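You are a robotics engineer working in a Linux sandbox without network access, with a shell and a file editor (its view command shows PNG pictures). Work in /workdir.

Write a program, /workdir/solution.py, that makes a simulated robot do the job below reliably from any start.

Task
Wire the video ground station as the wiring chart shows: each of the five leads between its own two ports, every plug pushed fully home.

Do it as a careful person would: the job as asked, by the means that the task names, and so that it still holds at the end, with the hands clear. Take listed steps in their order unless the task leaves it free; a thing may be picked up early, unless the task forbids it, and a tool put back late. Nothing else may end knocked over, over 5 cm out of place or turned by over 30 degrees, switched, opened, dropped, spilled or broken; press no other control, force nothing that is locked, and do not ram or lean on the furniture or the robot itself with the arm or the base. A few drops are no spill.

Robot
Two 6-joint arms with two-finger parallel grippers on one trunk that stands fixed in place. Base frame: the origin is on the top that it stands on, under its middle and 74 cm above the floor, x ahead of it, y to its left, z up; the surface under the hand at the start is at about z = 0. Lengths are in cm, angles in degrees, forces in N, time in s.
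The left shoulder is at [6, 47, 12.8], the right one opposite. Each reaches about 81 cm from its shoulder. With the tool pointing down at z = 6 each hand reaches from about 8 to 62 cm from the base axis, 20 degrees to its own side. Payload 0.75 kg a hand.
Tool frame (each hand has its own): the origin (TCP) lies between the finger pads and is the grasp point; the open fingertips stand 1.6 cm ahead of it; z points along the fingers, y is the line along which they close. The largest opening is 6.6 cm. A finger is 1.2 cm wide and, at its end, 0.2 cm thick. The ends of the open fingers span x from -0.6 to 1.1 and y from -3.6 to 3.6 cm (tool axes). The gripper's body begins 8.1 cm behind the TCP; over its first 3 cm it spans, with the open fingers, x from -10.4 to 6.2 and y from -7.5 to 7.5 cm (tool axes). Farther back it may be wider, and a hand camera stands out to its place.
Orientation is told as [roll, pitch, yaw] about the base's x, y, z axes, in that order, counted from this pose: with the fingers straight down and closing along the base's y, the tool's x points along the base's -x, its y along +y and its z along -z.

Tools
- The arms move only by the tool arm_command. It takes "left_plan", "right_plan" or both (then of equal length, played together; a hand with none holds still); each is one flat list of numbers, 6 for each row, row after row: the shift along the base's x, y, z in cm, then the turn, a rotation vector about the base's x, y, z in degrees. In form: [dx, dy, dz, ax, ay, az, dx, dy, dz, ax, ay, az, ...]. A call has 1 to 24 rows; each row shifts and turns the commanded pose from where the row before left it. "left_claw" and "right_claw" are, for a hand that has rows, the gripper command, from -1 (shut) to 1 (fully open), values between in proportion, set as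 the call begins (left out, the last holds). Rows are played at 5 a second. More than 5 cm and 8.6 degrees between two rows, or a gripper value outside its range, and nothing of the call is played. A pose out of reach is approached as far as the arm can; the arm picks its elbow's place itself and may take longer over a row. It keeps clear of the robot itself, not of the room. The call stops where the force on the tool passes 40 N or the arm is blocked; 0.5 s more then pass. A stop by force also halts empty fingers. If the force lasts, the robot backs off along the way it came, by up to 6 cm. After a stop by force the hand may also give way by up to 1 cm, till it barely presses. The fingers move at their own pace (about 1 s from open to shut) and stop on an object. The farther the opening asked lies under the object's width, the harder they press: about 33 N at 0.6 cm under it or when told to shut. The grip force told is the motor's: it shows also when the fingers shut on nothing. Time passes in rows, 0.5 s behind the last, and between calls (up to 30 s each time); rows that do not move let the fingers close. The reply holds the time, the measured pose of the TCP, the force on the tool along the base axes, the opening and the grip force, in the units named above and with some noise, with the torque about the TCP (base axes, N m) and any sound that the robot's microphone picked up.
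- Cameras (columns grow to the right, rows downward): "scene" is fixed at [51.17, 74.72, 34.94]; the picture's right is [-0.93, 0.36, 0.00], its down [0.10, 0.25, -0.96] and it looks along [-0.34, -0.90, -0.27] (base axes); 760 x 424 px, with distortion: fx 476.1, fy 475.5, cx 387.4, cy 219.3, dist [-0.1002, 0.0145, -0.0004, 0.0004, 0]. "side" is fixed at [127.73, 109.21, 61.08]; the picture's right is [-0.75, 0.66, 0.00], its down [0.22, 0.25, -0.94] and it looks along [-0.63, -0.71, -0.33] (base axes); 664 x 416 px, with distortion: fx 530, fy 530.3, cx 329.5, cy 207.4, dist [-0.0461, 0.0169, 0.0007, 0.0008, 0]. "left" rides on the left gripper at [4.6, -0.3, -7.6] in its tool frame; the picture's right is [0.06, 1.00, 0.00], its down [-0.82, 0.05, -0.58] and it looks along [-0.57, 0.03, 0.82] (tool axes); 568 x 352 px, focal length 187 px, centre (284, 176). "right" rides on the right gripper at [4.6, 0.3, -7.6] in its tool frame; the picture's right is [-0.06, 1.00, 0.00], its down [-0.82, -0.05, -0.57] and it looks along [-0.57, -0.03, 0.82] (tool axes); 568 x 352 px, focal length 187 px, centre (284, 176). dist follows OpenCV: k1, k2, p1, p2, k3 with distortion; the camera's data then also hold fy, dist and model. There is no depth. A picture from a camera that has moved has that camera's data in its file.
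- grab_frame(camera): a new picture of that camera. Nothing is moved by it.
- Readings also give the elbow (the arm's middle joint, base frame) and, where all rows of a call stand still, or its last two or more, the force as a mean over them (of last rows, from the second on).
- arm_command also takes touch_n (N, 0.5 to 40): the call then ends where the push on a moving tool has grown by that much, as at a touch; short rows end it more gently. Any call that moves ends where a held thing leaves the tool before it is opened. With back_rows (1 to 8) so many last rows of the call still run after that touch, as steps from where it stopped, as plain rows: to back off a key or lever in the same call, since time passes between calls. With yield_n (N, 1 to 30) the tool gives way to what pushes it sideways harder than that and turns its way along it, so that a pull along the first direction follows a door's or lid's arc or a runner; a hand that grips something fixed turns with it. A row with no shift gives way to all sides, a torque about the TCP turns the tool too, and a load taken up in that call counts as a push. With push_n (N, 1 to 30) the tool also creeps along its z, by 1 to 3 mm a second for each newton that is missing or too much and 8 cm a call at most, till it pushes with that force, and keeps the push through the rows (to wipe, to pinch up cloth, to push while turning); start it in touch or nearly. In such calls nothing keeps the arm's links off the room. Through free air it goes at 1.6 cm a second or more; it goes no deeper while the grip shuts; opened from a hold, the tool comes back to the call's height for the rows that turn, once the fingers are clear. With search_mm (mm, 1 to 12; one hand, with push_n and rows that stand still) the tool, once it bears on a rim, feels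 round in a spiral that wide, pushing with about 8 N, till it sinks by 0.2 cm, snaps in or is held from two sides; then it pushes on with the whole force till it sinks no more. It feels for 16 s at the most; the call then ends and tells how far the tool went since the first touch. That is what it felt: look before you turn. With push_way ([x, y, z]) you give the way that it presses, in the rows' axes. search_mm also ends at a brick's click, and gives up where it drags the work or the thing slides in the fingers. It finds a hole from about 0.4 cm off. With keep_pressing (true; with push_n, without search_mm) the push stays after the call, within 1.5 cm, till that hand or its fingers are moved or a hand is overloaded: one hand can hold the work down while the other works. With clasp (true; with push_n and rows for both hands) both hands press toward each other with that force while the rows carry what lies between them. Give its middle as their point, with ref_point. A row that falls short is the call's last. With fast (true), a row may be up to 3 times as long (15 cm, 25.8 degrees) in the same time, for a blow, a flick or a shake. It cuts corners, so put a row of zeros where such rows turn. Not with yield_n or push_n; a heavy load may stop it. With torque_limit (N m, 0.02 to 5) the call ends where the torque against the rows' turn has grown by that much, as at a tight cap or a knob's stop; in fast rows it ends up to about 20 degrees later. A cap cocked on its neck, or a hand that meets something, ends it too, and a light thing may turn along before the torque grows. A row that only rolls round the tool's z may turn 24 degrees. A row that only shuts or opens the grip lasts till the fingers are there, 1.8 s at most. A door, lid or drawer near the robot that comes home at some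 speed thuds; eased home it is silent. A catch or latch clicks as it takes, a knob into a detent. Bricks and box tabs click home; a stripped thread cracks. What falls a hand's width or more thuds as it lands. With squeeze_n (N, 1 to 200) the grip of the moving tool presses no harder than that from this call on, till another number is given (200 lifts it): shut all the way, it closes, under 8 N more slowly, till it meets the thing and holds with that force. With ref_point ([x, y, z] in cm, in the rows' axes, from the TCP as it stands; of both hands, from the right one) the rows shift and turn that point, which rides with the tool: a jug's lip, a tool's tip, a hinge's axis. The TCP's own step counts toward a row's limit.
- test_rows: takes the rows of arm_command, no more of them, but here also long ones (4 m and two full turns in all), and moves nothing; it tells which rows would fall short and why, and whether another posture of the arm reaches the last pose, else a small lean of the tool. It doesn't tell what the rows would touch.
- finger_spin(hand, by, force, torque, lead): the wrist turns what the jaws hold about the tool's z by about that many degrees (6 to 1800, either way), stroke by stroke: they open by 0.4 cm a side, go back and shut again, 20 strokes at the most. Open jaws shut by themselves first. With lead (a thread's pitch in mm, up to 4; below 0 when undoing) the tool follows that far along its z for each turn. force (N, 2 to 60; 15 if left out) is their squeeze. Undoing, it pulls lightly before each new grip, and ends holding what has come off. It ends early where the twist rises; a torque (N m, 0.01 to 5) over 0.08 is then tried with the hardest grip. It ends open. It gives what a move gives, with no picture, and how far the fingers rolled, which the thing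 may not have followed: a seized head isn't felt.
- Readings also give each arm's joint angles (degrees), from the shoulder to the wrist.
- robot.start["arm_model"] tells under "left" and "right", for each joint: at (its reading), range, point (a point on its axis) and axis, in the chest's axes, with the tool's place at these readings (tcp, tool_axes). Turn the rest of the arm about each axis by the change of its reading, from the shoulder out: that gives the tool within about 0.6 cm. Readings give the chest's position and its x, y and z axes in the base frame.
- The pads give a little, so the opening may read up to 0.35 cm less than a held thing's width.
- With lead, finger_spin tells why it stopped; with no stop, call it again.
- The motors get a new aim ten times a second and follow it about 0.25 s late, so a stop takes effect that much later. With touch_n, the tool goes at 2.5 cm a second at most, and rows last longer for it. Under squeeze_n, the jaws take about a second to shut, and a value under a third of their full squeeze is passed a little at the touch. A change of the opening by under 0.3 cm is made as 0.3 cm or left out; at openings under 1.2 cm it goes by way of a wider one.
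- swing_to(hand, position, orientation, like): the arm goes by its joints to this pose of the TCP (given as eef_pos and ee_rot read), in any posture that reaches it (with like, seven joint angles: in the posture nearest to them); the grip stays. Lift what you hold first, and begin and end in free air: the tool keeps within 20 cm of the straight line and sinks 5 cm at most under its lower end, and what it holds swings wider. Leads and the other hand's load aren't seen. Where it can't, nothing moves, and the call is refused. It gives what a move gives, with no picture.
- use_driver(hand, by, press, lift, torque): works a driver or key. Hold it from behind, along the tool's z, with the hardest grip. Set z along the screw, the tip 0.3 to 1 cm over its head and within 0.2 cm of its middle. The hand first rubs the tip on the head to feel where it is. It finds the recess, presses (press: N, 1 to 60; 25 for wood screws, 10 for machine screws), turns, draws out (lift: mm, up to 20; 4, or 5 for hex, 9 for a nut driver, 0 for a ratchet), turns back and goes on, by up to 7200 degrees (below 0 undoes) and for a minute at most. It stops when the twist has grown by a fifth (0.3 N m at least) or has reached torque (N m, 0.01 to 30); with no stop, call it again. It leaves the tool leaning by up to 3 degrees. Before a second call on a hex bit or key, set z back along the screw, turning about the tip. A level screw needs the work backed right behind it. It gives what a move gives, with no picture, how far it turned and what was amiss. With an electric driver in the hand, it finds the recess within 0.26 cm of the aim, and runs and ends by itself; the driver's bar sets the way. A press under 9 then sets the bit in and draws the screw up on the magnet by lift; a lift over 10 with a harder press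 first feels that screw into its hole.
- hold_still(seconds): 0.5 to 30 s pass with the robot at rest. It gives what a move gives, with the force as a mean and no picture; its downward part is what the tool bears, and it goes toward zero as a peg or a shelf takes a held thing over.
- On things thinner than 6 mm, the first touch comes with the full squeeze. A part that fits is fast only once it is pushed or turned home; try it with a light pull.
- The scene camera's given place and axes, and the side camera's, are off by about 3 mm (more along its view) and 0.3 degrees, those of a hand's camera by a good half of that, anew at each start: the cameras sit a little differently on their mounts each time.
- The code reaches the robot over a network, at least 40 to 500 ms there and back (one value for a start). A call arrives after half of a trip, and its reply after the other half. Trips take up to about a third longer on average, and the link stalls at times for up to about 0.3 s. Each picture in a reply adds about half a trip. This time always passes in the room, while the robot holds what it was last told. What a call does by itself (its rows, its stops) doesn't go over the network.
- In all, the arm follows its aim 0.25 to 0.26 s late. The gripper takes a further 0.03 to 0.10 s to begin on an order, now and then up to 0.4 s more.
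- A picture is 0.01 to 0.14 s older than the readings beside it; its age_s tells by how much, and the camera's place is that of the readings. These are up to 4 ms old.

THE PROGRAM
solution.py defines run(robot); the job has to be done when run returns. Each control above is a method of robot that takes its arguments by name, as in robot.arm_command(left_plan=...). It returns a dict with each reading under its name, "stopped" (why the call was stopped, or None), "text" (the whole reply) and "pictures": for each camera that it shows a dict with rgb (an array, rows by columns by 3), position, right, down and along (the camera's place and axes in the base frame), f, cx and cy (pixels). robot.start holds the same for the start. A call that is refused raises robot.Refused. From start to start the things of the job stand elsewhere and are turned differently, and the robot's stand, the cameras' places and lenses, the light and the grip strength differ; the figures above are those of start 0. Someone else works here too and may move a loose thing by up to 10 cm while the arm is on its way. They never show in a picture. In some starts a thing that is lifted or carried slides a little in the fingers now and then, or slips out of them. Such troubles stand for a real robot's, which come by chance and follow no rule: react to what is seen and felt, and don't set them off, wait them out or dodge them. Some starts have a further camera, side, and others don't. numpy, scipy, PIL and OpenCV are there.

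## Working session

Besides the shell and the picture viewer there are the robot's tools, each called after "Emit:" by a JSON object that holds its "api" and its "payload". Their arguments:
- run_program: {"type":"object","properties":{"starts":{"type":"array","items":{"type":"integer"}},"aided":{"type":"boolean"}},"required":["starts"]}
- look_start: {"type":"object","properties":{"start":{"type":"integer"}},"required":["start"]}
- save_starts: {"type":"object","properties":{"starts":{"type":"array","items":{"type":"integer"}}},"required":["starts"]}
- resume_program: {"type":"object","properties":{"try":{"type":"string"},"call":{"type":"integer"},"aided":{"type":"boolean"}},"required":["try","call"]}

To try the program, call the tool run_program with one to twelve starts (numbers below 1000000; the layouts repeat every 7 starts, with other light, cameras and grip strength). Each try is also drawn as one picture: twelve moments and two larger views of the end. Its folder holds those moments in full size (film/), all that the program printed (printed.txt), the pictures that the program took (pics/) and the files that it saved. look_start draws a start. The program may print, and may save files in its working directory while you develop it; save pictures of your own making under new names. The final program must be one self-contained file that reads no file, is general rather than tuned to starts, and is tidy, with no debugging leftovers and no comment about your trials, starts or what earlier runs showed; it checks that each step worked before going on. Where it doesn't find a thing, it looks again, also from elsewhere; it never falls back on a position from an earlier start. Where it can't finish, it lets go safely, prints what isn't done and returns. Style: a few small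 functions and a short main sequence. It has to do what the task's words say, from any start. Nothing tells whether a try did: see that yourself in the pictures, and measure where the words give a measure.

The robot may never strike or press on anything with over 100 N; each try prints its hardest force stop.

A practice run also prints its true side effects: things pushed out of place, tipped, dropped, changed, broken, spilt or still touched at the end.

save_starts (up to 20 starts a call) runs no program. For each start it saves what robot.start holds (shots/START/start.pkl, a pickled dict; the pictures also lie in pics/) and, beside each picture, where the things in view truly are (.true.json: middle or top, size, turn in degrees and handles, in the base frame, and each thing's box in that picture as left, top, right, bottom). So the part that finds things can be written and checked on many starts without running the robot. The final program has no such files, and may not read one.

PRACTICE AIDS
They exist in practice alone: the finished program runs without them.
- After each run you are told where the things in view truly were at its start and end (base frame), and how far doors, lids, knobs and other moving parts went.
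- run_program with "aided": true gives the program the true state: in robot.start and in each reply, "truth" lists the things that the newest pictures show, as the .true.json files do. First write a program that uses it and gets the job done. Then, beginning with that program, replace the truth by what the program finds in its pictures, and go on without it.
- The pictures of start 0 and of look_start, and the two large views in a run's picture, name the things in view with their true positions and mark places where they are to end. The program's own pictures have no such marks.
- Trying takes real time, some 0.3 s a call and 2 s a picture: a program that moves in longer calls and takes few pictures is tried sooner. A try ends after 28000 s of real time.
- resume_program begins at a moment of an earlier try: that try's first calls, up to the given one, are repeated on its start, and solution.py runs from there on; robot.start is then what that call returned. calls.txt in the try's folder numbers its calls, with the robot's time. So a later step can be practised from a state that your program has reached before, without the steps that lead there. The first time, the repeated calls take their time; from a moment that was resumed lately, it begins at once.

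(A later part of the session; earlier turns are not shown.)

Emit:
{"api": "run_program", "payload": {"starts": [14,15,16,17,18,19,20,21,22,23,24,25], "aided": true}}

```text
start 14: the program ran to its end; ended at 658 s after 489 calls; force stops 0; side effects: none; picture: runs/024_start14/film.png
truly, at the start (base frame, cm): blue lead middle [30.3, -34.7, 0.3]; blue plug middle [19.2, -34.2, 0.6], turned 71.0 degrees; blue plug middle [21.2, -28.3, 0.6], turned 71.0 degrees; red lead middle [41.6, -6.5, -0.1]; red plug middle [30.6, -8.9, 0.7], turned 85.0 degrees; red plug middle [31.5, -0.5, 1.0], turned 74.0 degrees; white lead middle [33.2, -4.2, 0.2]; white plug middle [22.2, -4.8, 0.5], turned 78.0 degrees; white plug middle [23.4, 1.2, 0.5], turned 75.0 degrees; yellow lead middle [31.0, 12.8, 0.3]; yellow plug middle [20.1, 9.4, 0.6], turned 92.0 degrees; yellow plug middle [20.0, 15.6, 0.6], turned 92.0 degrees; green lead middle [38.6, 25.2, 0.2]; green plug middle [29.5, 18.8, 0.6], turned 109.0 degrees; green plug middle [27.5, 24.7, 0.6], turned 109.0 degrees
truly, at the end (base frame, cm): blue lead middle [24.4, -17.9, 1.8]; blue plug middle [14.0, -23.9, 3.6], turned 90.0 degrees; blue plug middle [14.0, -12.1, 3.6], turned 90.0 degrees; red lead middle [23.7, -8.9, 1.9]; red plug middle [14.0, -18.9, 3.6], turned 90.0 degrees; red plug middle [13.9, 1.2, 3.6], turned 90.0 degrees; white lead middle [24.3, -1.2, 1.6]; white plug middle [14.0, -7.7, 3.6], turned 90.0 degrees; white plug middle [14.0, 5.4, 3.5], turned 90.0 degrees; yellow lead middle [23.9, 5.3, 1.9]; yellow plug middle [13.7, -3.6, 3.6], turned 90.0 degrees; yellow plug middle [13.7, 14.5, 3.6], turned 90.0 degrees; green lead middle [24.3, 16.1, 1.8]; green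 plug middle [13.9, 9.6, 3.6], turned 90.0 degrees; green plug middle [13.9, 22.9, 3.6], turned 90.0 degrees
#185 red lead, hub 12 V: the fingers did not close on the plug alone
#489 All five leads are wired.

start 15: the program ran to its end; ended at 589 s after 458 calls; force stops 0; side effects: none; picture: runs/024_start15/film.png
truly, at the start (base frame, cm): blue lead middle [32.2, -22.7, 0.4]; blue plug middle [22.5, -29.2, 0.6], turned 109.0 degrees; blue plug middle [21.8, -22.9, 0.6], turned 111.0 degrees; red lead middle [29.5, -14.7, 0.3]; red plug middle [19.9, -18.0, 0.7], turned 90.0 degrees; red plug middle [17.7, -12.7, 0.6], turned 94.0 degrees; white lead middle [30.7, -2.3, 0.2]; white plug middle [20.8, -7.3, 0.5], turned 100.0 degrees; white plug middle [19.7, -1.2, 0.5], turned 100.0 degrees; yellow lead middle [30.4, 13.5, 0.3]; yellow plug middle [20.5, 8.5, 0.6], turned 106.0 degrees; yellow plug middle [18.8, 14.4, 0.6], turned 106.0 degrees; green lead middle [36.6, 22.4, 0.2]; green plug middle [26.6, 17.4, 0.6], turned 100.0 degrees; green plug middle [25.5, 23.5, 0.6], turned 100.0 degrees
truly, at the end (base frame, cm): blue lead middle [23.9, -16.2, 1.9]; blue plug middle [14.0, -23.9, 3.6], turned 90.0 degrees; blue plug middle [14.0, -12.1, 3.6], turned 90.0 degrees; red lead middle [22.9, -7.6, 1.8]; red plug middle [14.0, -18.8, 3.6], turned 92.0 degrees; red plug middle [13.9, 1.2, 3.6], turned 90.0 degrees; white lead middle [24.3, -1.1, 1.7]; white plug middle [14.0, -7.7, 3.6], turned 90.0 degrees; white plug middle [14.0, 5.4, 3.6], turned 89.0 degrees; yellow lead middle [23.9, 4.8, 2.0]; yellow plug middle [13.7, -3.6, 3.6], turned 90.0 degrees; yellow plug middle [13.7, 14.5, 3.6], turned 90.0 degrees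; green lead middle [24.3, 16.1, 1.8]; green plug middle [13.9, 9.6, 3.6], turned 90.0 degrees; green plug middle [13.9, 22.9, 3.6], turned 90.0 degrees
#458 All five leads are wired.

start 16: the program ran to its end; ended at 746 s after 584 calls; force stops 0; side effects: none; picture: runs/024_start16/film.png
truly, at the start (base frame, cm): blue lead middle [34.3, -25.0, 0.4]; blue plug middle [26.4, -31.1, 0.6], turned 107.0 degrees; blue plug middle [22.1, -25.6, 0.6], turned 99.0 degrees; red lead middle [33.8, -21.8, 0.3]; red plug middle [22.9, -19.3, 0.6], turned 61.0 degrees; red plug middle [26.0, -13.9, 0.6], turned 60.0 degrees; white lead middle [31.6, 1.0, 0.2]; white plug middle [21.7, -4.1, 0.5], turned 101.0 degrees; white plug middle [20.5, 2.0, 0.5], turned 101.0 degrees; yellow lead middle [29.2, 14.7, 0.3]; yellow plug middle [19.0, 9.7, 0.6], turned 100.0 degrees; yellow plug middle [17.9, 15.8, 0.6], turned 100.0 degrees; green lead middle [30.0, 33.0, 0.3]; green plug middle [22.1, 25.2, 0.6], turned 118.0 degrees; green plug middle [19.1, 30.7, 0.6], turned 118.0 degrees
truly, at the end (base frame, cm): blue lead middle [24.4, -17.7, 1.7]; blue plug middle [14.0, -23.9, 3.6], turned 90.0 degrees; blue plug middle [14.0, -12.1, 3.5], turned 90.0 degrees; red lead middle [23.7, -8.9, 2.0]; red plug middle [13.9, -18.9, 3.6], turned 90.0 degrees; red plug middle [13.9, 1.2, 3.6], turned 90.0 degrees; white lead middle [24.3, -1.3, 1.7]; white plug middle [14.0, -7.7, 3.6], turned 90.0 degrees; white plug middle [13.9, 5.4, 3.6], turned 90.0 degrees; yellow lead middle [23.9, 5.3, 1.9]; yellow plug middle [13.7, -3.6, 3.6], turned 90.0 degrees; yellow plug middle [13.7, 14.5, 3.6], turned 90.0 degrees; green lead middle [24.3, 16.1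, 1.8]; green plug middle [13.9, 9.6, 3.6], turned 90.0 degrees; green plug middle [13.9, 22.9, 3.6], turned 90.0 degrees
#313 blue lead, monitor VIDEO: the plug needs another hold
#520 green lead, receiver 9 V: the plug has shifted in the fingers
#584 All five leads are wired.

start 17: the program ran to its end; ended at 594 s after 445 calls; force stops 0; side effects: none; picture: runs/024_start17/film.png
truly, at the start (base frame, cm): blue lead middle [27.0, -32.2, 0.3]; blue plug middle [16.2, -34.5, 0.6], turned 86.0 degrees; blue plug middle [16.6, -28.3, 0.6], turned 86.0 degrees; red lead middle [28.6, -11.8, 0.3]; red plug middle [19.6, -17.4, 0.6], turned 114.0 degrees; red plug middle [17.1, -11.8, 0.6], turned 114.0 degrees; white lead middle [33.9, -3.2, 0.2]; white plug middle [23.4, -7.1, 0.5], turned 94.0 degrees; white plug middle [23.0, -0.9, 0.5], turned 94.0 degrees; yellow lead middle [31.4, 8.1, 0.3]; yellow plug middle [20.1, 7.7, 0.6], turned 76.0 degrees; yellow plug middle [21.6, 13.8, 0.6], turned 76.0 degrees; green lead middle [31.3, 25.8, 0.3]; green plug middle [22.8, 18.6, 0.6], turned 114.0 degrees; green plug middle [20.3, 24.3, 0.6], turned 114.0 degrees
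truly, at the end (base frame, cm): blue lead middle [24.4, -17.9, 1.8]; blue plug middle [14.0, -23.9, 3.6], turned 90.0 degrees; blue plug middle [13.9, -12.1, 3.6], turned 90.0 degrees; red lead middle [23.6, -9.6, 1.9]; red plug middle [13.9, -18.9, 3.6], turned 90.0 degrees; red plug middle [13.9, 1.2, 3.6], turned 90.0 degrees; white lead middle [24.3, -1.4, 1.6]; white plug middle [14.0, -7.7, 3.6], turned 90.0 degrees; white plug middle [14.0, 5.4, 3.6], turned 90.0 degrees; yellow lead middle [23.9, 5.3, 1.9]; yellow plug middle [13.7, -3.6, 3.6], turned 90.0 degrees; yellow plug middle [13.7, 14.5, 3.6], turned 90.0 degrees; green lead middle [24.3, 16.3, 1.8]; green plug middle [13.9, 9.6, 3.6], turned 90.0 degrees; green plug middle [14.0, 22.9, 3.7], turned 91.0 degrees
#445 All five leads are wired.

start 18: the program ran to its end; ended at 693 s after 453 calls; force stops 0; side effects: none; picture: runs/024_start18/film.png
truly, at the start (base frame, cm): blue lead middle [28.8, -26.5, 0.3]; blue plug middle [17.7, -27.3, 0.6], turned 78.0 degrees; blue plug middle [19.0, -21.3, 0.6], turned 78.0 degrees; red lead middle [35.3, -11.0, 0.3]; red plug middle [26.9, -18.3, 0.6], turned 114.0 degrees; red plug middle [24.3, -12.6, 0.6], turned 114.0 degrees; white lead middle [31.7, 2.5, 0.2]; white plug middle [24.1, -5.6, 0.5], turned 121.0 degrees; white plug middle [21.0, -0.3, 0.5], turned 121.0 degrees; yellow lead middle [34.2, 14.0, 0.3]; yellow plug middle [25.2, 7.0, 0.6], turned 112.0 degrees; yellow plug middle [22.9, 12.7, 0.6], turned 112.0 degrees; green lead middle [27.9, 26.7, 0.3]; green plug middle [16.9, 25.3, 0.6], turned 81.0 degrees; green plug middle [17.8, 31.4, 0.6], turned 81.0 degrees
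truly, at the end (base frame, cm): blue lead middle [24.4, -17.9, 1.8]; blue plug middle [14.0, -23.9, 3.6], turned 90.0 degrees; blue plug middle [14.0, -12.1, 3.6], turned 90.0 degrees; red lead middle [23.7, -8.9, 1.9]; red plug middle [13.9, -18.9, 3.6], turned 91.0 degrees; red plug middle [13.9, 1.2, 3.6], turned 90.0 degrees; white lead middle [24.3, -1.1, 1.7]; white plug middle [14.0, -7.7, 3.6], turned 90.0 degrees; white plug middle [14.0, 5.4, 3.6], turned 90.0 degrees; yellow lead middle [23.9, 5.3, 1.9]; yellow plug middle [13.7, -3.6, 3.6], turned 90.0 degrees; yellow plug middle [13.7, 14.5, 3.6], turned 90.0 degrees; green lead middle [24.3, 16.2, 1.8]; green plug middle [13.9, 9.6, 3.6], turned 90.0 degrees; green plug middle [13.9, 22.9, 3.6], turned 90.0 degrees
#453 All five leads are wired.

start 19: the program ran to its end; ended at 724 s after 580 calls; force stops 1, the hardest at 43 N; side effects: none; picture: runs/024_start19/film.png
truly, at the start (base frame, cm): blue lead middle [36.5, -25.1, 0.2]; blue plug middle [25.8, -28.2, 0.6], turned 90.0 degrees; blue plug middle [25.8, -22.0, 0.6], turned 90.0 degrees; red lead middle [34.7, -11.9, 0.4]; red plug middle [25.0, -17.6, 0.6], turned 108.0 degrees; red plug middle [23.7, -12.0, 0.7], turned 104.0 degrees; white lead middle [27.9, -4.7, 0.2]; white plug middle [17.0, -2.8, 0.5], turned 63.0 degrees; white plug middle [19.6, 2.9, 0.5], turned 63.0 degrees; yellow lead middle [34.3, 13.8, 0.3]; yellow plug middle [23.8, 9.4, 0.6], turned 96.0 degrees; yellow plug middle [23.1, 15.6, 0.6], turned 96.0 degrees; green lead middle [29.4, 29.6, 0.3]; green plug middle [19.0, 25.6, 0.6], turned 94.0 degrees; green plug middle [18.5, 31.8, 0.6], turned 94.0 degrees
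truly, at the end (base frame, cm): blue lead middle [24.4, -17.8, 1.9]; blue plug middle [14.0, -23.9, 3.6], turned 90.0 degrees; blue plug middle [14.0, -12.1, 3.6], turned 90.0 degrees; red lead middle [23.7, -8.9, 1.9]; red plug middle [13.9, -18.9, 3.6], turned 90.0 degrees; red plug middle [13.9, 1.2, 3.6], turned 90.0 degrees; white lead middle [24.3, -1.3, 1.7]; white plug middle [14.0, -7.7, 3.6], turned 90.0 degrees; white plug middle [14.0, 5.4, 3.6], turned 90.0 degrees; yellow lead middle [23.9, 5.3, 1.9]; yellow plug middle [13.7, -3.6, 3.6], turned 90.0 degrees; yellow plug middle [13.7, 14.5, 3.6], turned 90.0 degrees; green lead middle [24.3, 16.1, 1.8]; green plug middle [13.9, 9.6, 3.6], turned 90.0 degrees; green plug middle [13.9, 22.9, 3.6], turned 90.0 degrees
#355 blue lead, monitor VIDEO: the plug does not go in
#580 All five leads are wired.

start 20: the program ran to its end; ended at 648 s after 450 calls; force stops 0; side effects: none; picture: runs/024_start20/film.png
truly, at the start (base frame, cm): blue lead middle [30.1, -25.7, 0.3]; blue plug middle [19.8, -29.7, 0.6], turned 96.0 degrees; blue plug middle [19.1, -23.5, 0.6], turned 93.0 degrees; red lead middle [28.1, -16.5, 0.3]; red plug middle [17.2, -19.3, 0.6], turned 87.0 degrees; red plug middle [17.6, -13.1, 0.6], turned 87.0 degrees; white lead middle [28.0, 0.0, 0.3]; white plug middle [16.9, -3.1, 0.5], turned 91.0 degrees; white plug middle [17.8, 3.2, 0.5], turned 91.0 degrees; yellow lead middle [31.3, 8.8, 0.4]; yellow plug middle [20.1, 10.2, 0.6], turned 66.0 degrees; yellow plug middle [22.3, 15.9, 0.6], turned 67.0 degrees; green lead middle [33.3, 22.6, 0.3]; green plug middle [22.2, 21.3, 0.6], turned 80.0 degrees; green plug middle [23.2, 27.4, 0.6], turned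 80.0 degrees
truly, at the end (base frame, cm): blue lead middle [24.4, -18.0, 1.8]; blue plug middle [14.0, -23.9, 3.6], turned 90.0 degrees; blue plug middle [14.0, -12.1, 3.6], turned 90.0 degrees; red lead middle [23.7, -9.2, 1.8]; red plug middle [14.0, -18.9, 3.6], turned 91.0 degrees; red plug middle [13.9, 1.2, 3.6], turned 89.0 degrees; white lead middle [22.6, -3.8, 2.1]; white plug middle [14.0, -7.7, 3.6], turned 90.0 degrees; white plug middle [14.0, 5.4, 3.6], turned 90.0 degrees; yellow lead middle [23.8, 4.5, 2.1]; yellow plug middle [13.7, -3.6, 3.6], turned 90.0 degrees; yellow plug middle [13.7, 14.5, 3.6], turned 90.0 degrees; green lead middle [24.3, 16.1, 1.8]; green plug middle [13.9, 9.6, 3.6], turned 90.0 degrees; green plug middle [13.9, 22.9, 3.6], turned 90.0 degrees
#450 All five leads are wired.

start 21: the program ran to its end; ended at 609 s after 478 calls; force stops 0; side effects: none; picture: runs/024_start21/film.png
truly, at the start (base frame, cm): blue lead middle [30.3, -34.7, 0.3]; blue plug middle [19.2, -34.2, 0.6], turned 71.0 degrees; blue plug middle [21.2, -28.3, 0.6], turned 71.0 degrees; red lead middle [41.6, -6.5, -0.1]; red plug middle [30.6, -8.9, 0.7], turned 85.0 degrees; red plug middle [31.5, -0.5, 1.0], turned 74.0 degrees; white lead middle [33.2, -4.2, 0.2]; white plug middle [22.2, -4.8, 0.5], turned 78.0 degrees; white plug middle [23.4, 1.2, 0.5], turned 75.0 degrees; yellow lead middle [31.0, 12.8, 0.3]; yellow plug middle [20.1, 9.4, 0.6], turned 92.0 degrees; yellow plug middle [20.0, 15.6, 0.6], turned 92.0 degrees; green lead middle [38.6, 25.2, 0.2]; green plug middle [29.5, 18.8, 0.6], turned 109.0 degrees; green plug middle [27.5, 24.7, 0.6], turned 109.0 degrees
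truly, at the end (base frame, cm): blue lead middle [24.4, -17.9, 1.8]; blue plug middle [14.0, -23.9, 3.6], turned 90.0 degrees; blue plug middle [14.0, -12.1, 3.6], turned 90.0 degrees; red lead middle [23.7, -8.9, 1.9]; red plug middle [14.0, -18.9, 3.6], turned 90.0 degrees; red plug middle [13.9, 1.2, 3.5], turned 90.0 degrees; white lead middle [24.3, -1.0, 1.7]; white plug middle [14.0, -7.7, 3.6], turned 90.0 degrees; white plug middle [14.0, 5.4, 3.6], turned 90.0 degrees; yellow lead middle [23.9, 5.3, 2.0]; yellow plug middle [13.7, -3.6, 3.6], turned 90.0 degrees; yellow plug middle [13.7, 14.5, 3.6], turned 90.0 degrees; green lead middle [24.3, 16.1, 1.8]; green plug middle [13.9, 9.6, 3.6], turned 90.0 degrees; green plug middle [13.9, 22.9, 3.6], turned 90.0 degrees
#478 All five leads are wired.

start 22: the program ran to its end; ended at 1038 s after 850 calls; force stops 1, the hardest at 40 N; side effects: none; picture: runs/024_start22/film.png
truly, at the start (base frame, cm): blue lead middle [32.2, -22.7, 0.4]; blue plug middle [22.5, -29.2, 0.6], turned 109.0 degrees; blue plug middle [21.7, -22.9, 0.6], turned 111.0 degrees; red lead middle [29.5, -14.7, 0.3]; red plug middle [19.9, -18.1, 0.7], turned 90.0 degrees; red plug middle [17.7, -12.7, 0.6], turned 94.0 degrees; white lead middle [30.7, -2.3, 0.2]; white plug middle [20.8, -7.3, 0.5], turned 100.0 degrees; white plug middle [19.7, -1.2, 0.5], turned 100.0 degrees; yellow lead middle [30.4, 13.5, 0.3]; yellow plug middle [20.5, 8.5, 0.6], turned 106.0 degrees; yellow plug middle [18.8, 14.4, 0.6], turned 106.0 degrees; green lead middle [36.6, 22.4, 0.2]; green plug middle [26.6, 17.4, 0.6], turned 100.0 degrees; green plug middle [25.5, 23.5, 0.6], turned 100.0 degrees
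truly, at the end (base frame, cm): blue lead middle [24.0, -16.6, 1.5]; blue plug middle [14.3, -23.9, 3.5], turned 88.0 degrees; blue plug middle [14.0, -12.1, 3.6], turned 90.0 degrees; red lead middle [23.8, -7.7, 1.4]; red plug middle [19.4, -20.4, 0.7], turned 107.0 degrees; red plug middle [13.9, 1.2, 3.6], turned 90.0 degrees; white lead middle [24.3, -1.0, 1.7]; white plug middle [14.0, -7.7, 3.6], turned 90.0 degrees; white plug middle [14.0, 5.4, 3.6], turned 90.0 degrees; yellow lead middle [23.9, 4.9, 2.0]; yellow plug middle [13.7, -3.6, 3.6], turned 90.0 degrees; yellow plug middle [13.7, 14.5, 3.6], turned 90.0 degrees; green lead middle [24.3, 16.1, 1.8]; green plug middle [13.9, 9.6, 3.6], turned 90.0 degrees; green plug middle [13.9, 22.9, 3.6], turned 90.0 degrees
#301 blue lead, monitor VIDEO: the plug needs another hold
#512 green lead, receiver 9 V: the plug has shifted in the fingers
#594 red lead, monitor 12 V: the plug is not where it was seen
#616 red lead, monitor 12 V: the fingers did not close on the plug alone
#698 red lead, monitor 12 V: the plug does not go in
#781 red lead, monitor 12 V: the plug does not go in
#842 red lead, monitor 12 V: the plug has shifted in the fingers
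#851 call cap

start 23: the program ran to its end; ended at 1248 s after 850 calls; force stops 1, the hardest at 40 N; side effects: none; picture: runs/024_start23/film.png
truly, at the start (base frame, cm): blue lead middle [34.3, -25.0, 0.4]; blue plug middle [26.4, -31.1, 0.6], turned 107.0 degrees; blue plug middle [22.1, -25.6, 0.6], turned 99.0 degrees; red lead middle [33.8, -21.8, 0.3]; red plug middle [22.9, -19.3, 0.6], turned 61.0 degrees; red plug middle [26.0, -13.9, 0.6], turned 60.0 degrees; white lead middle [31.6, 1.0, 0.2]; white plug middle [21.7, -4.1, 0.5], turned 101.0 degrees; white plug middle [20.5, 2.0, 0.5], turned 101.0 degrees; yellow lead middle [29.2, 14.7, 0.3]; yellow plug middle [19.0, 9.7, 0.6], turned 100.0 degrees; yellow plug middle [17.9, 15.8, 0.6], turned 100.0 degrees; green lead middle [30.0, 33.0, 0.3]; green plug middle [22.1, 25.2, 0.6], turned 118.0 degrees; green plug middle [19.1, 30.7, 0.6], turned 118.0 degrees
truly, at the end (base frame, cm): blue lead middle [24.3, -17.6, 1.8]; blue plug middle [14.0, -23.9, 3.6], turned 90.0 degrees; blue plug middle [14.0, -12.1, 3.6], turned 90.0 degrees; red lead middle [23.7, -9.0, 2.0]; red plug middle [13.9, -18.9, 3.6], turned 90.0 degrees; red plug middle [13.9, 1.2, 3.6], turned 90.0 degrees; white lead middle [24.3, -1.3, 1.7]; white plug middle [14.0, -7.7, 3.6], turned 90.0 degrees; white plug middle [13.9, 5.4, 3.6], turned 90.0 degrees; yellow lead middle [23.9, 5.3, 1.9]; yellow plug middle [13.7, -3.6, 3.6], turned 90.0 degrees; yellow plug middle [13.7, 14.5, 3.6], turned 90.0 degrees; green lead middle [20.2, 19.4, 1.4]; green plug middle [13.9, 9.6, 3.6], turned 90.0 degrees; green plug middle [7.4, 28.9, 0.9], turned 58.0 degrees
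#264 blue lead, monitor VIDEO: the plug needs another hold
#440 green lead, receiver 9 V: the plug is not where it was seen
#457 green lead, receiver 9 V: the plug is not where it was seen
#474 green lead, receiver 9 V: the plug is not where it was seen
#491 green lead, receiver 9 V: the plug is not where it was seen
#534 green lead, receiver 9 V: the plug is not where it was seen
#851 call cap

start 24: the program ran to its end; ended at 644 s after 458 calls; force stops 0; side effects: none; picture: runs/024_start24/film.png
truly, at the start (base frame, cm): blue lead middle [27.0, -32.2, 0.3]; blue plug middle [16.2, -34.5, 0.6], turned 86.0 degrees; blue plug middle [16.6, -28.3, 0.6], turned 86.0 degrees; red lead middle [28.6, -11.8, 0.3]; red plug middle [19.6, -17.4, 0.6], turned 114.0 degrees; red plug middle [17.1, -11.8, 0.6], turned 114.0 degrees; white lead middle [33.9, -3.2, 0.2]; white plug middle [23.4, -7.1, 0.5], turned 94.0 degrees; white plug middle [23.0, -0.9, 0.5], turned 94.0 degrees; yellow lead middle [31.4, 8.1, 0.3]; yellow plug middle [20.1, 7.8, 0.6], turned 76.0 degrees; yellow plug middle [21.6, 13.8, 0.6], turned 76.0 degrees; green lead middle [31.3, 25.9, 0.3]; green plug middle [22.8, 18.6, 0.6], turned 114.0 degrees; green plug middle [20.2, 24.3, 0.6], turned 114.0 degrees
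truly, at the end (base frame, cm): blue lead middle [24.4, -17.9, 1.8]; blue plug middle [14.0, -23.9, 3.6], turned 90.0 degrees; blue plug middle [14.0, -12.1, 3.6], turned 90.0 degrees; red lead middle [23.6, -9.6, 1.9]; red plug middle [13.9, -18.9, 3.6], turned 90.0 degrees; red plug middle [13.9, 1.2, 3.6], turned 90.0 degrees; white lead middle [24.3, -1.3, 1.6]; white plug middle [14.0, -7.7, 3.6], turned 90.0 degrees; white plug middle [14.0, 5.4, 3.6], turned 90.0 degrees; yellow lead middle [23.9, 5.3, 1.9]; yellow plug middle [13.7, -3.6, 3.6], turned 90.0 degrees; yellow plug middle [13.7, 14.5, 3.6], turned 90.0 degrees; green lead middle [24.3, 16.2, 1.8]; green plug middle [13.9, 9.6, 3.6], turned 90.0 degrees; green plug middle [13.9, 22.9, 3.6], turned 90.0 degrees
#458 All five leads are wired.

start 25: the program ran to its end; ended at 630 s after 462 calls; force stops 0; side effects: none; picture: runs/024_start25/film.png
truly, at the start (base frame, cm): blue lead middle [28.8, -26.5, 0.3]; blue plug middle [17.7, -27.3, 0.6], turned 78.0 degrees; blue plug middle [19.0, -21.3, 0.6], turned 78.0 degrees; red lead middle [35.3, -11.0, 0.3]; red plug middle [26.9, -18.3, 0.6], turned 114.0 degrees; red plug middle [24.3, -12.6, 0.6], turned 114.0 degrees; white lead middle [31.7, 2.5, 0.2]; white plug middle [24.1, -5.6, 0.5], turned 121.0 degrees; white plug middle [21.0, -0.3, 0.5], turned 121.0 degrees; yellow lead middle [34.2, 14.0, 0.3]; yellow plug middle [25.2, 7.0, 0.6], turned 112.0 degrees; yellow plug middle [22.9, 12.7, 0.6], turned 112.0 degrees; green lead middle [27.9, 26.7, 0.3]; green plug middle [16.9, 25.3, 0.6], turned 81.0 degrees; green plug middle [17.8, 31.4, 0.6], turned 81.0 degrees
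truly, at the end (base frame, cm): blue lead middle [24.4, -17.9, 1.8]; blue plug middle [14.0, -23.9, 3.6], turned 90.0 degrees; blue plug middle [14.0, -12.1, 3.6], turned 90.0 degrees; red lead middle [23.7, -8.8, 1.9]; red plug middle [14.0, -18.8, 3.6], turned 92.0 degrees; red plug middle [13.9, 1.2, 3.6], turned 90.0 degrees; white lead middle [24.3, -1.0, 1.7]; white plug middle [14.0, -7.7, 3.6], turned 90.0 degrees; white plug middle [13.9, 5.4, 3.6], turned 90.0 degrees; yellow lead middle [23.9, 5.3, 2.0]; yellow plug middle [13.7, -3.6, 3.6], turned 90.0 degrees; yellow plug middle [13.7, 14.5, 3.6], turned 90.0 degrees; green lead middle [24.3, 16.1, 1.8]; green plug middle [13.9, 9.6, 3.6], turned 90.0 degrees; green plug middle [13.9, 22.9, 3.6], turned 90.0 degrees
#462 All five leads are wired.
```

```bash
cd /workdir; grep -nE "^(leaned|PRINT|HOLD|JOB|at_port|REFUSED|held|find_tip)|stopped" runs/024_start22/notes.txt | cut -c1-200 | head -90
```

```text
38:JOB white hub 5 V [19.68 -0.25  0.55] hd 190.4 pitch -0.1 TRUE d=[-0.05 -0.06  0.05] yaw 190.0 pitch 0
46:HOLD left Hold(swerve=0, tilt=30) True
67:held [19.64 -0.01  0.55] hd 190.3 pitch -0.3 TRUE d=[ 0.01 -0.03  0.05] yaw 190.0 pitch 0
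70:find_tip [0.92 0.92 0.92 0.92 0.92] [0.02 0.01 0.02] [-0.25 -0.98  0.1 ] [17.77  6.23  3.64] hd 179.2 pitch 0.4 TRUE d=[-0.06  0.01  0.04] yaw 179.0 pitch 1
77:find_tip [0.93 0.93 0.93 0.93 0.93] [0.02 0.01 0.03] [-0.22 -1.21  0.21] [15.43  6.46  3.58] hd 180.0 pitch -0.2 TRUE d=[-0.   -0.07 -0.02] yaw 180.0 pitch 0
99:leaned [ 0.97 -0.07 -0.04] [19.9 -5.1  6.3] 21.00 True None
105:at_port hub 5 V 1.00 [-0.07  0.02  0.03] [14.05  6.37  3.63] hd 180.1 pitch -1.7 TRUE d=[ 0.02 -0.06  0.13] yaw 180.0 pitch -2
110:JOB white recorder 5 V [20.67 -6.27  0.55] hd 199.5 pitch -0.1 TRUE d=[-0.07 -0.08  0.05] yaw 199.0 pitch 0
117:HOLD right Hold(swerve=0, tilt=30) True
136:held [20.58 -6.05  0.55] hd 200.6 pitch 0.0 TRUE d=[-0.06 -0.06  0.05] yaw 201.0 pitch 0
139:find_tip [0.9 0.9 0.9 0.9 0.9] [0.01 0.01 0.04] [-0.12 -1.01  0.05] [17.9  -6.76  3.64] hd 180.6 pitch -0.2 TRUE d=[-0.03  0.01  0.04] yaw 181.0 pitch 0
148:find_tip [0.94 0.94 0.94 0.94 0.94] [ 0.02 -0.    0.02] [-0.14 -1.12 -0.07] [15.35 -6.76  3.57] hd 180.1 pitch -0.1 TRUE d=[0.02 0.01 0.07] yaw 180.0 pitch 0
164:leaned [ 0.92 -0.06 -0.03] [ 19.6 -12.    4.5] 21.00 True None
170:at_port recorder 5 V 1.00 [ 0.02 -0.03  0.03] [13.97 -6.68  3.62] hd 180.2 pitch -0.3 TRUE d=[ 0.04 -0.    0.02] yaw 180.0 pitch 0
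176:JOB red hub 12 V [ 17.71 -11.64   0.67] hd 183.9 pitch -0.0 TRUE d=[-0.07  0.04  0.07] yaw 184.0 pitch 0
183:HOLD right Hold(swerve=0, tilt=30) True
202:held [ 17.75 -11.34   0.67] hd 183.3 pitch -0.2 TRUE d=[-0.03 -0.07 -0.03] yaw 183.0 pitch 0
205:find_tip [0.81 0.81 0.81 0.81 0.81] [ 0.05  0.01 -0.02] [-0.01 -0.46  0.29] [18.14  1.66  3.57] hd 181.2 pitch -0.9 TRUE d=[-0.04 -0.06 -0.03] yaw 181.0 pitch 0
212:find_tip [0.72 0.73 0.72 0.72 0.72] [ 0.05 -0.01  0.01] [ 0.01 -1.06 -0.01] [15.56  2.18  3.53] hd 179.6 pitch -0.0 TRUE d=[-0.02 -0.05  0.03] yaw 180.0 pitch 0
224:leaned [ 0.99 -0.07 -0.05] [19.9  7.6 -0.5] 17.00 True None
231:at_port hub 12 V 0.85 [-0.05  0.01  0.02] [14.03  2.19  3.62] hd 180.2 pitch 0.0 TRUE d=[ 0.05 -0.04  0.02] yaw 180.0 pitch 0
237:JOB red monitor 12 V [ 17.6  -17.95   0.67] hd 201.5 pitch -0.0 TRUE d=[-0.08 -0.08 -0.03] yaw 201.0 pitch 1
243:HOLD right Hold(swerve=0, tilt=30) True
262:held [ 17.57 -17.73   0.67] hd 201.3 pitch -0.3 TRUE d=[-0.01 -0.05  0.07] yaw 202.0 pitch 0
265:find_tip [0.78 0.78 0.78 0.78 0.78] [ 0.06  0.   -0.03] [-0.   -0.15  0.08] [ 17.87 -18.02   3.04] hd 181.2 pitch -1.2 TRUE d=[-0.01 -0.05  0.04] yaw 182.0 pitch -1
276:find_tip [0.75 0.74 0.74 0.75 0.74] [0.05 0.   0.01] [-0.   -0.89 -0.02] [ 15.47 -17.88   3.62] hd 180.0 pitch -0.1 TRUE d=[-0.01 -0.    0.02] yaw 180.0 pitch 0
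288:leaned [ 1.01 -0.06 -0.01] [19.1  7.5 -2.8] 17.00 True None
294:at_port monitor 12 V 0.89 [ 0.06 -0.01  0.02] [ 13.93 -17.9    3.61] hd 180.2 pitch -1.1 TRUE d=[-0.05 -0.03  0.01] yaw 180.0 pitch 0
300:JOB blue recorder OUT [ 19.34 -23.06   0.6 ] hd 232.5 pitch 0.0 TRUE d=[-0.11 -0.04 -0.  ] yaw 232.0 pitch 0
308:HOLD right Hold(swerve=-15, tilt=30) True
327:held [ 19.21 -22.85   0.6 ] hd 218.4 pitch -0.4 TRUE d=[-0.04 -0.05  0.  ] yaw 218.0 pitch 0
330:find_tip [0.77 0.77 0.77 0.78 0.77] [ 0.    0.02 -0.04] [-0.21  0.85  0.26] [ 18.34 -11.53   3.95] hd 180.9 pitch -1.7 TRUE d=[-0.09 -0.06 -0.05] yaw 181.0 pitch -1
337:find_tip [0.76 0.76 0.76 0.76 0.76] [-0.03  0.01  0.  ] [-0.29  0.47  0.06] [ 15.49 -11.09   3.65] hd 179.9 pitch 0.1 TRUE d=[-0.05 -0.02 -0.05] yaw 180.0 pitch 0
349:leaned [ 0.95 -0.02 -0.03] [19.8  6.4 -3.8] 17.00 True None
355:at_port recorder OUT 0.98 [0.02 0.01 0.02] [ 13.96 -11.12   3.62] hd 180.1 pitch 0.2 TRUE d=[-0.07 -0.04  0.02] yaw 180.0 pitch 0
360:JOB blue monitor VIDEO [ 22.46 -27.75   0.6 ] hd 234.7 pitch 0.1 TRUE d=[-0.09 -0.03 -0.  ] yaw 235.0 pitch 0
368:HOLD right Hold(swerve=-30, tilt=30) True
388:held [ 23.08 -27.28   0.6 ] hd 207.6 pitch -0.0 TRUE d=[-0.06 -0.08  0.  ] yaw 207.0 pitch 0
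391:find_tip [0.85 0.86 0.85 0.85 0.85] [0.02 0.01 0.06] [-0.4  -1.15  0.24] [ 18.1  -23.08   3.79] hd 180.5 pitch -1.3 TRUE d=[-0.03 -0.   -0.02] yaw 180.0 pitch -1
398:find_tip [0.79 0.79 0.79 0.79 0.79] [ 0.01 -0.    0.08] [-0.36 -1.75 -0.02] [ 15.46 -22.94   3.64] hd 179.9 pitch 0.2 TRUE d=[-0.08 -0.06 -0.06] yaw 180.0 pitch 0
424:  #259 t=337 r 2x [-1.82 -0.21 -0.17 -1.14  1.91  2.08] p=[13.66, -24.15, 4.19] r=[1.2, -26.0, -178.4] F=[-1.0, -1.5, 0.0] o=1.95 w=-139.2 ['stopped in row 2 (right hand): the force on the tool pa
426:leaned [0.63 0.06 0.04] [-1.  -1.5  0. ] 35.00 False stopped in row 2 (right hand): the force on the tool passed its limit at 40 N (the readings are from after the stop); the commanded pose is now
437:leaned [0.6  0.1  0.04] [-15.8  -4.3   3.6] -15 False None
443:at_port monitor VIDEO -0.00 [-0.94  0.   -0.  ] [ 14.93 -22.91   3.59] hd 179.9 pitch 0.2 TRUE d=[-0.2  -2.23  2.99] yaw 203.0 pitch 0
446:at_port monitor VIDEO -0.01 [-0.99  0.   -0.  ] [ 14.97 -22.91   3.59] hd 180.0 pitch 0.1 TRUE d=[-0.16 -2.23  2.99] yaw 203.0 pitch 0
451:JOB blue monitor VIDEO [ 15.03 -20.71   0.6 ] hd 203.9 pitch 0.0 TRUE d=[-0.1  -0.01  0.  ] yaw 203.0 pitch 0
457:HOLD right Hold(swerve=0, tilt=45) False
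473:held [ 14.92 -20.37   0.61] hd 201.5 pitch -0.3 TRUE d=[-0.01 -0.07  0.01] yaw 202.0 pitch 0
487:PRINT blue lead, monitor VIDEO: the plug needs another hold
490:at_port monitor VIDEO 0.00 [0. 0. 0.] [ 13.98 -22.91   3.6 ] hd 180.0 pitch -0.0 TRUE d=[-7.35  0.17  3.  ] yaw 214.0 pitch 0
493:at_port monitor VIDEO 0.00 [0. 0. 0.] [ 13.98 -22.91   3.6 ] hd 180.0 pitch -0.0 TRUE d=[-7.35  0.17  3.  ] yaw 214.0 pitch 0
498:JOB blue monitor VIDEO [ 21.34 -23.13   0.6 ] hd 214.3 pitch 0.1 TRUE d=[-0.   -0.03  0.  ] yaw 214.0 pitch 0
504:HOLD right Hold(swerve=0, tilt=30) True
523:held [ 21.14 -22.9    0.6 ] hd 213.9 pitch -0.4 TRUE d=[-0.1 -0.1  0. ] yaw 214.0 pitch 0
526:find_tip [0.87 0.87 0.87 0.87 0.87] [ 0.01  0.01 -0.01] [-0.    0.07  0.22] [ 18.02 -22.96   3.76] hd 180.5 pitch -0.9 TRUE d=[-0.01 -0.08 -0.04] yaw 181.0 pitch -1
535:find_tip [0.89 0.89 0.89 0.89 0.89] [-0.01  0.01  0.01] [-0.05 -0.04  0.16] [ 15.25 -22.88   3.6 ] hd 180.3 pitch 0.3 TRUE d=[-0.08 -0.01  0.  ] yaw 181.0 pitch 1
547:leaned [ 0.93 -0.01 -0.02] [18.6  3.3 -5. ] 17.00 True None
553:at_port monitor VIDEO 0.87 [0.03 0.02 0.03] [ 13.96 -22.93   3.62] hd 180.0 pitch -0.1 TRUE d=[ 0.03 -0.05  0.02] yaw 180.0 pitch 0
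559:JOB yellow recorder IN [20.74  9.51  0.67] hd 196.5 pitch -0.0 TRUE d=[-0.04 -0.07  0.07] yaw 196.0 pitch 0
572:HOLD left Hold(swerve=0, tilt=30) True
594:held [20.73  9.88  0.67] hd 197.0 pitch -0.3 TRUE d=[ 0.05 -0.    0.07] yaw 197.0 pitch 0
597:find_tip [0.52 0.52 0.52 0.52 0.52] [0.15 0.03 0.01] [ 0.   -2.21  0.19] [18.18 -3.09  2.96] hd 180.6 pitch -0.1 TRUE d=[-0.   -0.02  0.06] yaw 181.0 pitch 0
604:find_tip [0.56 0.56 0.56 0.56 0.56] [ 0.09  0.   -0.02] [ 0.   -0.44 -0.14] [15.99 -2.61  3.75] hd 179.6 pitch 2.6 TRUE d=[ 0.01 -0.03  0.05] yaw 180.0 pitch 3
630:leaned [ 1.43 -0.07  0.04] [12.9  1.4 -7.3] 21.00 True None
637:at_port recorder IN 0.89 [ 0.04 -0.01  0.02] [13.95 -2.59  3.62] hd 180.1 pitch -0.7 TRUE d=[-0.04 -0.02  0.02] yaw 180.0 pitch 0
643:JOB yellow receiver VIDEO [18.83 15.29  0.67] hd 149.3 pitch -0.0 TRUE d=[-0.03 -0.03  0.07] yaw 149.0 pitch 0
649:HOLD left Hold(swerve=0, tilt=30) True
671:held [19.1  15.61  0.67] hd 147.4 pitch -0.3 TRUE d=[-0.05 -0.01 -0.03] yaw 148.0 pitch 1
674:find_tip [0.51 0.52 0.51 0.52 0.51] [-0.03 -0.01 -0.06] [-0.01  1.65 -0.07] [18.36 15.61  2.93] hd 179.6 pitch 0.0 TRUE d=[-0.03 -0.01  0.03] yaw 180.0 pitch 1
681:find_tip [0.6  0.6  0.59 0.59 0.6 ] [-0.06  0.02 -0.01] [-0.01  1.32  0.34] [15.97 15.47  3.53] hd 179.9 pitch 0.0 TRUE d=[-0.01 -0.06  0.03] yaw 181.0 pitch 1
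693:leaned [ 1.45 -0.13  0.04] [18.2 -2.1 -0.6] 17.00 True None
699:at_port receiver VIDEO 0.87 [ 0.02 -0.    0.03] [13.96 15.49  3.63] hd 180.3 pitch -1.3 TRUE d=[-0.02 -0.03  0.03] yaw 180.0 pitch 0
712:JOB green hub 9 V [26.61 18.36  0.66] hd 190.4 pitch 0.0 TRUE d=[-0.07 -0.07  0.06] yaw 190.0 pitch 0
719:HOLD left Hold(swerve=0, tilt=30) True
743:held [26.59 19.02  0.67] hd 191.2 pitch -0.1 TRUE d=[-0.1  -0.   -0.03] yaw 191.0 pitch 0
746:find_tip [0.64 0.62 0.64 0.63 0.63] [ 0.11  0.03 -0.18] [0.01 0.68 0.36] [18.03  9.99  3.25] hd 179.7 pitch 0.5 TRUE d=[-0.06 -0.03  0.05] yaw 180.0 pitch 0
753:find_tip [0.57 0.56 0.56 0.56 0.57] [ 0.07  0.03 -0.06] [0.01 0.   0.46] [15.58 10.62  3.73] hd 179.4 pitch -0.5 TRUE d=[-0.1  -0.    0.03] yaw 180.0 pitch -1
767:leaned [ 1.06 -0.09  0.02] [19.2 -4.3  1. ] 17.00 True None
773:at_port hub 9 V 0.76 [ 0.06 -0.01 -0.01] [13.92 10.6   3.59] hd 180.7 pitch 0.6 TRUE d=[-0.06 -0.03 -0.01] yaw 180.0 pitch 0
778:JOB green receiver 9 V [24.91 24.34  0.66] hd 134.4 pitch -0.0 TRUE d=[-0.07  0.01  0.06] yaw 134.0 pitch 0
785:HOLD left Hold(swerve=15, tilt=30) True
806:held [24.97 24.58  0.67] hd 149.7 pitch -0.0 TRUE d=[-0.01 -0.05 -0.03] yaw 150.0 pitch 1
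809:find_tip [0.91 0.91 0.9  0.92 0.91] [-0.01  0.03  0.45] [ -0.02 -14.51   0.85] [18.19 24.08  3.63] hd 180.4 pitch 0.8 TRUE d=[ 0.01 -0.05  0.13] yaw 182.0 pitch -12
820:PRINT green lead, receiver 9 V: the plug has shifted in the fingers
823:at_port receiver 9 V 0.00 [0. 0. 0.] [13.98 23.89  3.6 ] hd 180.0 pitch -0.0 TRUE d=[-7.1  -0.53  3.  ] yaw 140.0 pitch 0
826:at_port receiver 9 V 0.00 [0. 0. 0.] [13.98 23.89  3.6 ] hd 180.0 pitch -0.0 TRUE d=[-7.1  -0.53  3.  ] yaw 140.0 pitch 0
831:JOB green receiver 9 V [20.98 24.46  0.66] hd 139.6 pitch 0.0 TRUE d=[-0.11  0.04  0.06] yaw 140.0 pitch 0
837:HOLD left Hold(swerve=0, tilt=30) True
858:held [21.07 24.52  0.67] hd 139.1 pitch -0.3 TRUE d=[-0.01 -0.    0.07] yaw 140.0 pitch 0
861:find_tip [0.85 0.85 0.85 0.85 0.85] [ 0.07  0.01 -0.03] [ 0.   -1.15 -0.03] [18.16 24.15  3.62] hd 180.5 pitch 1.0 TRUE d=[-0.02 -0.07  0.02] yaw 181.0 pitch 1
```

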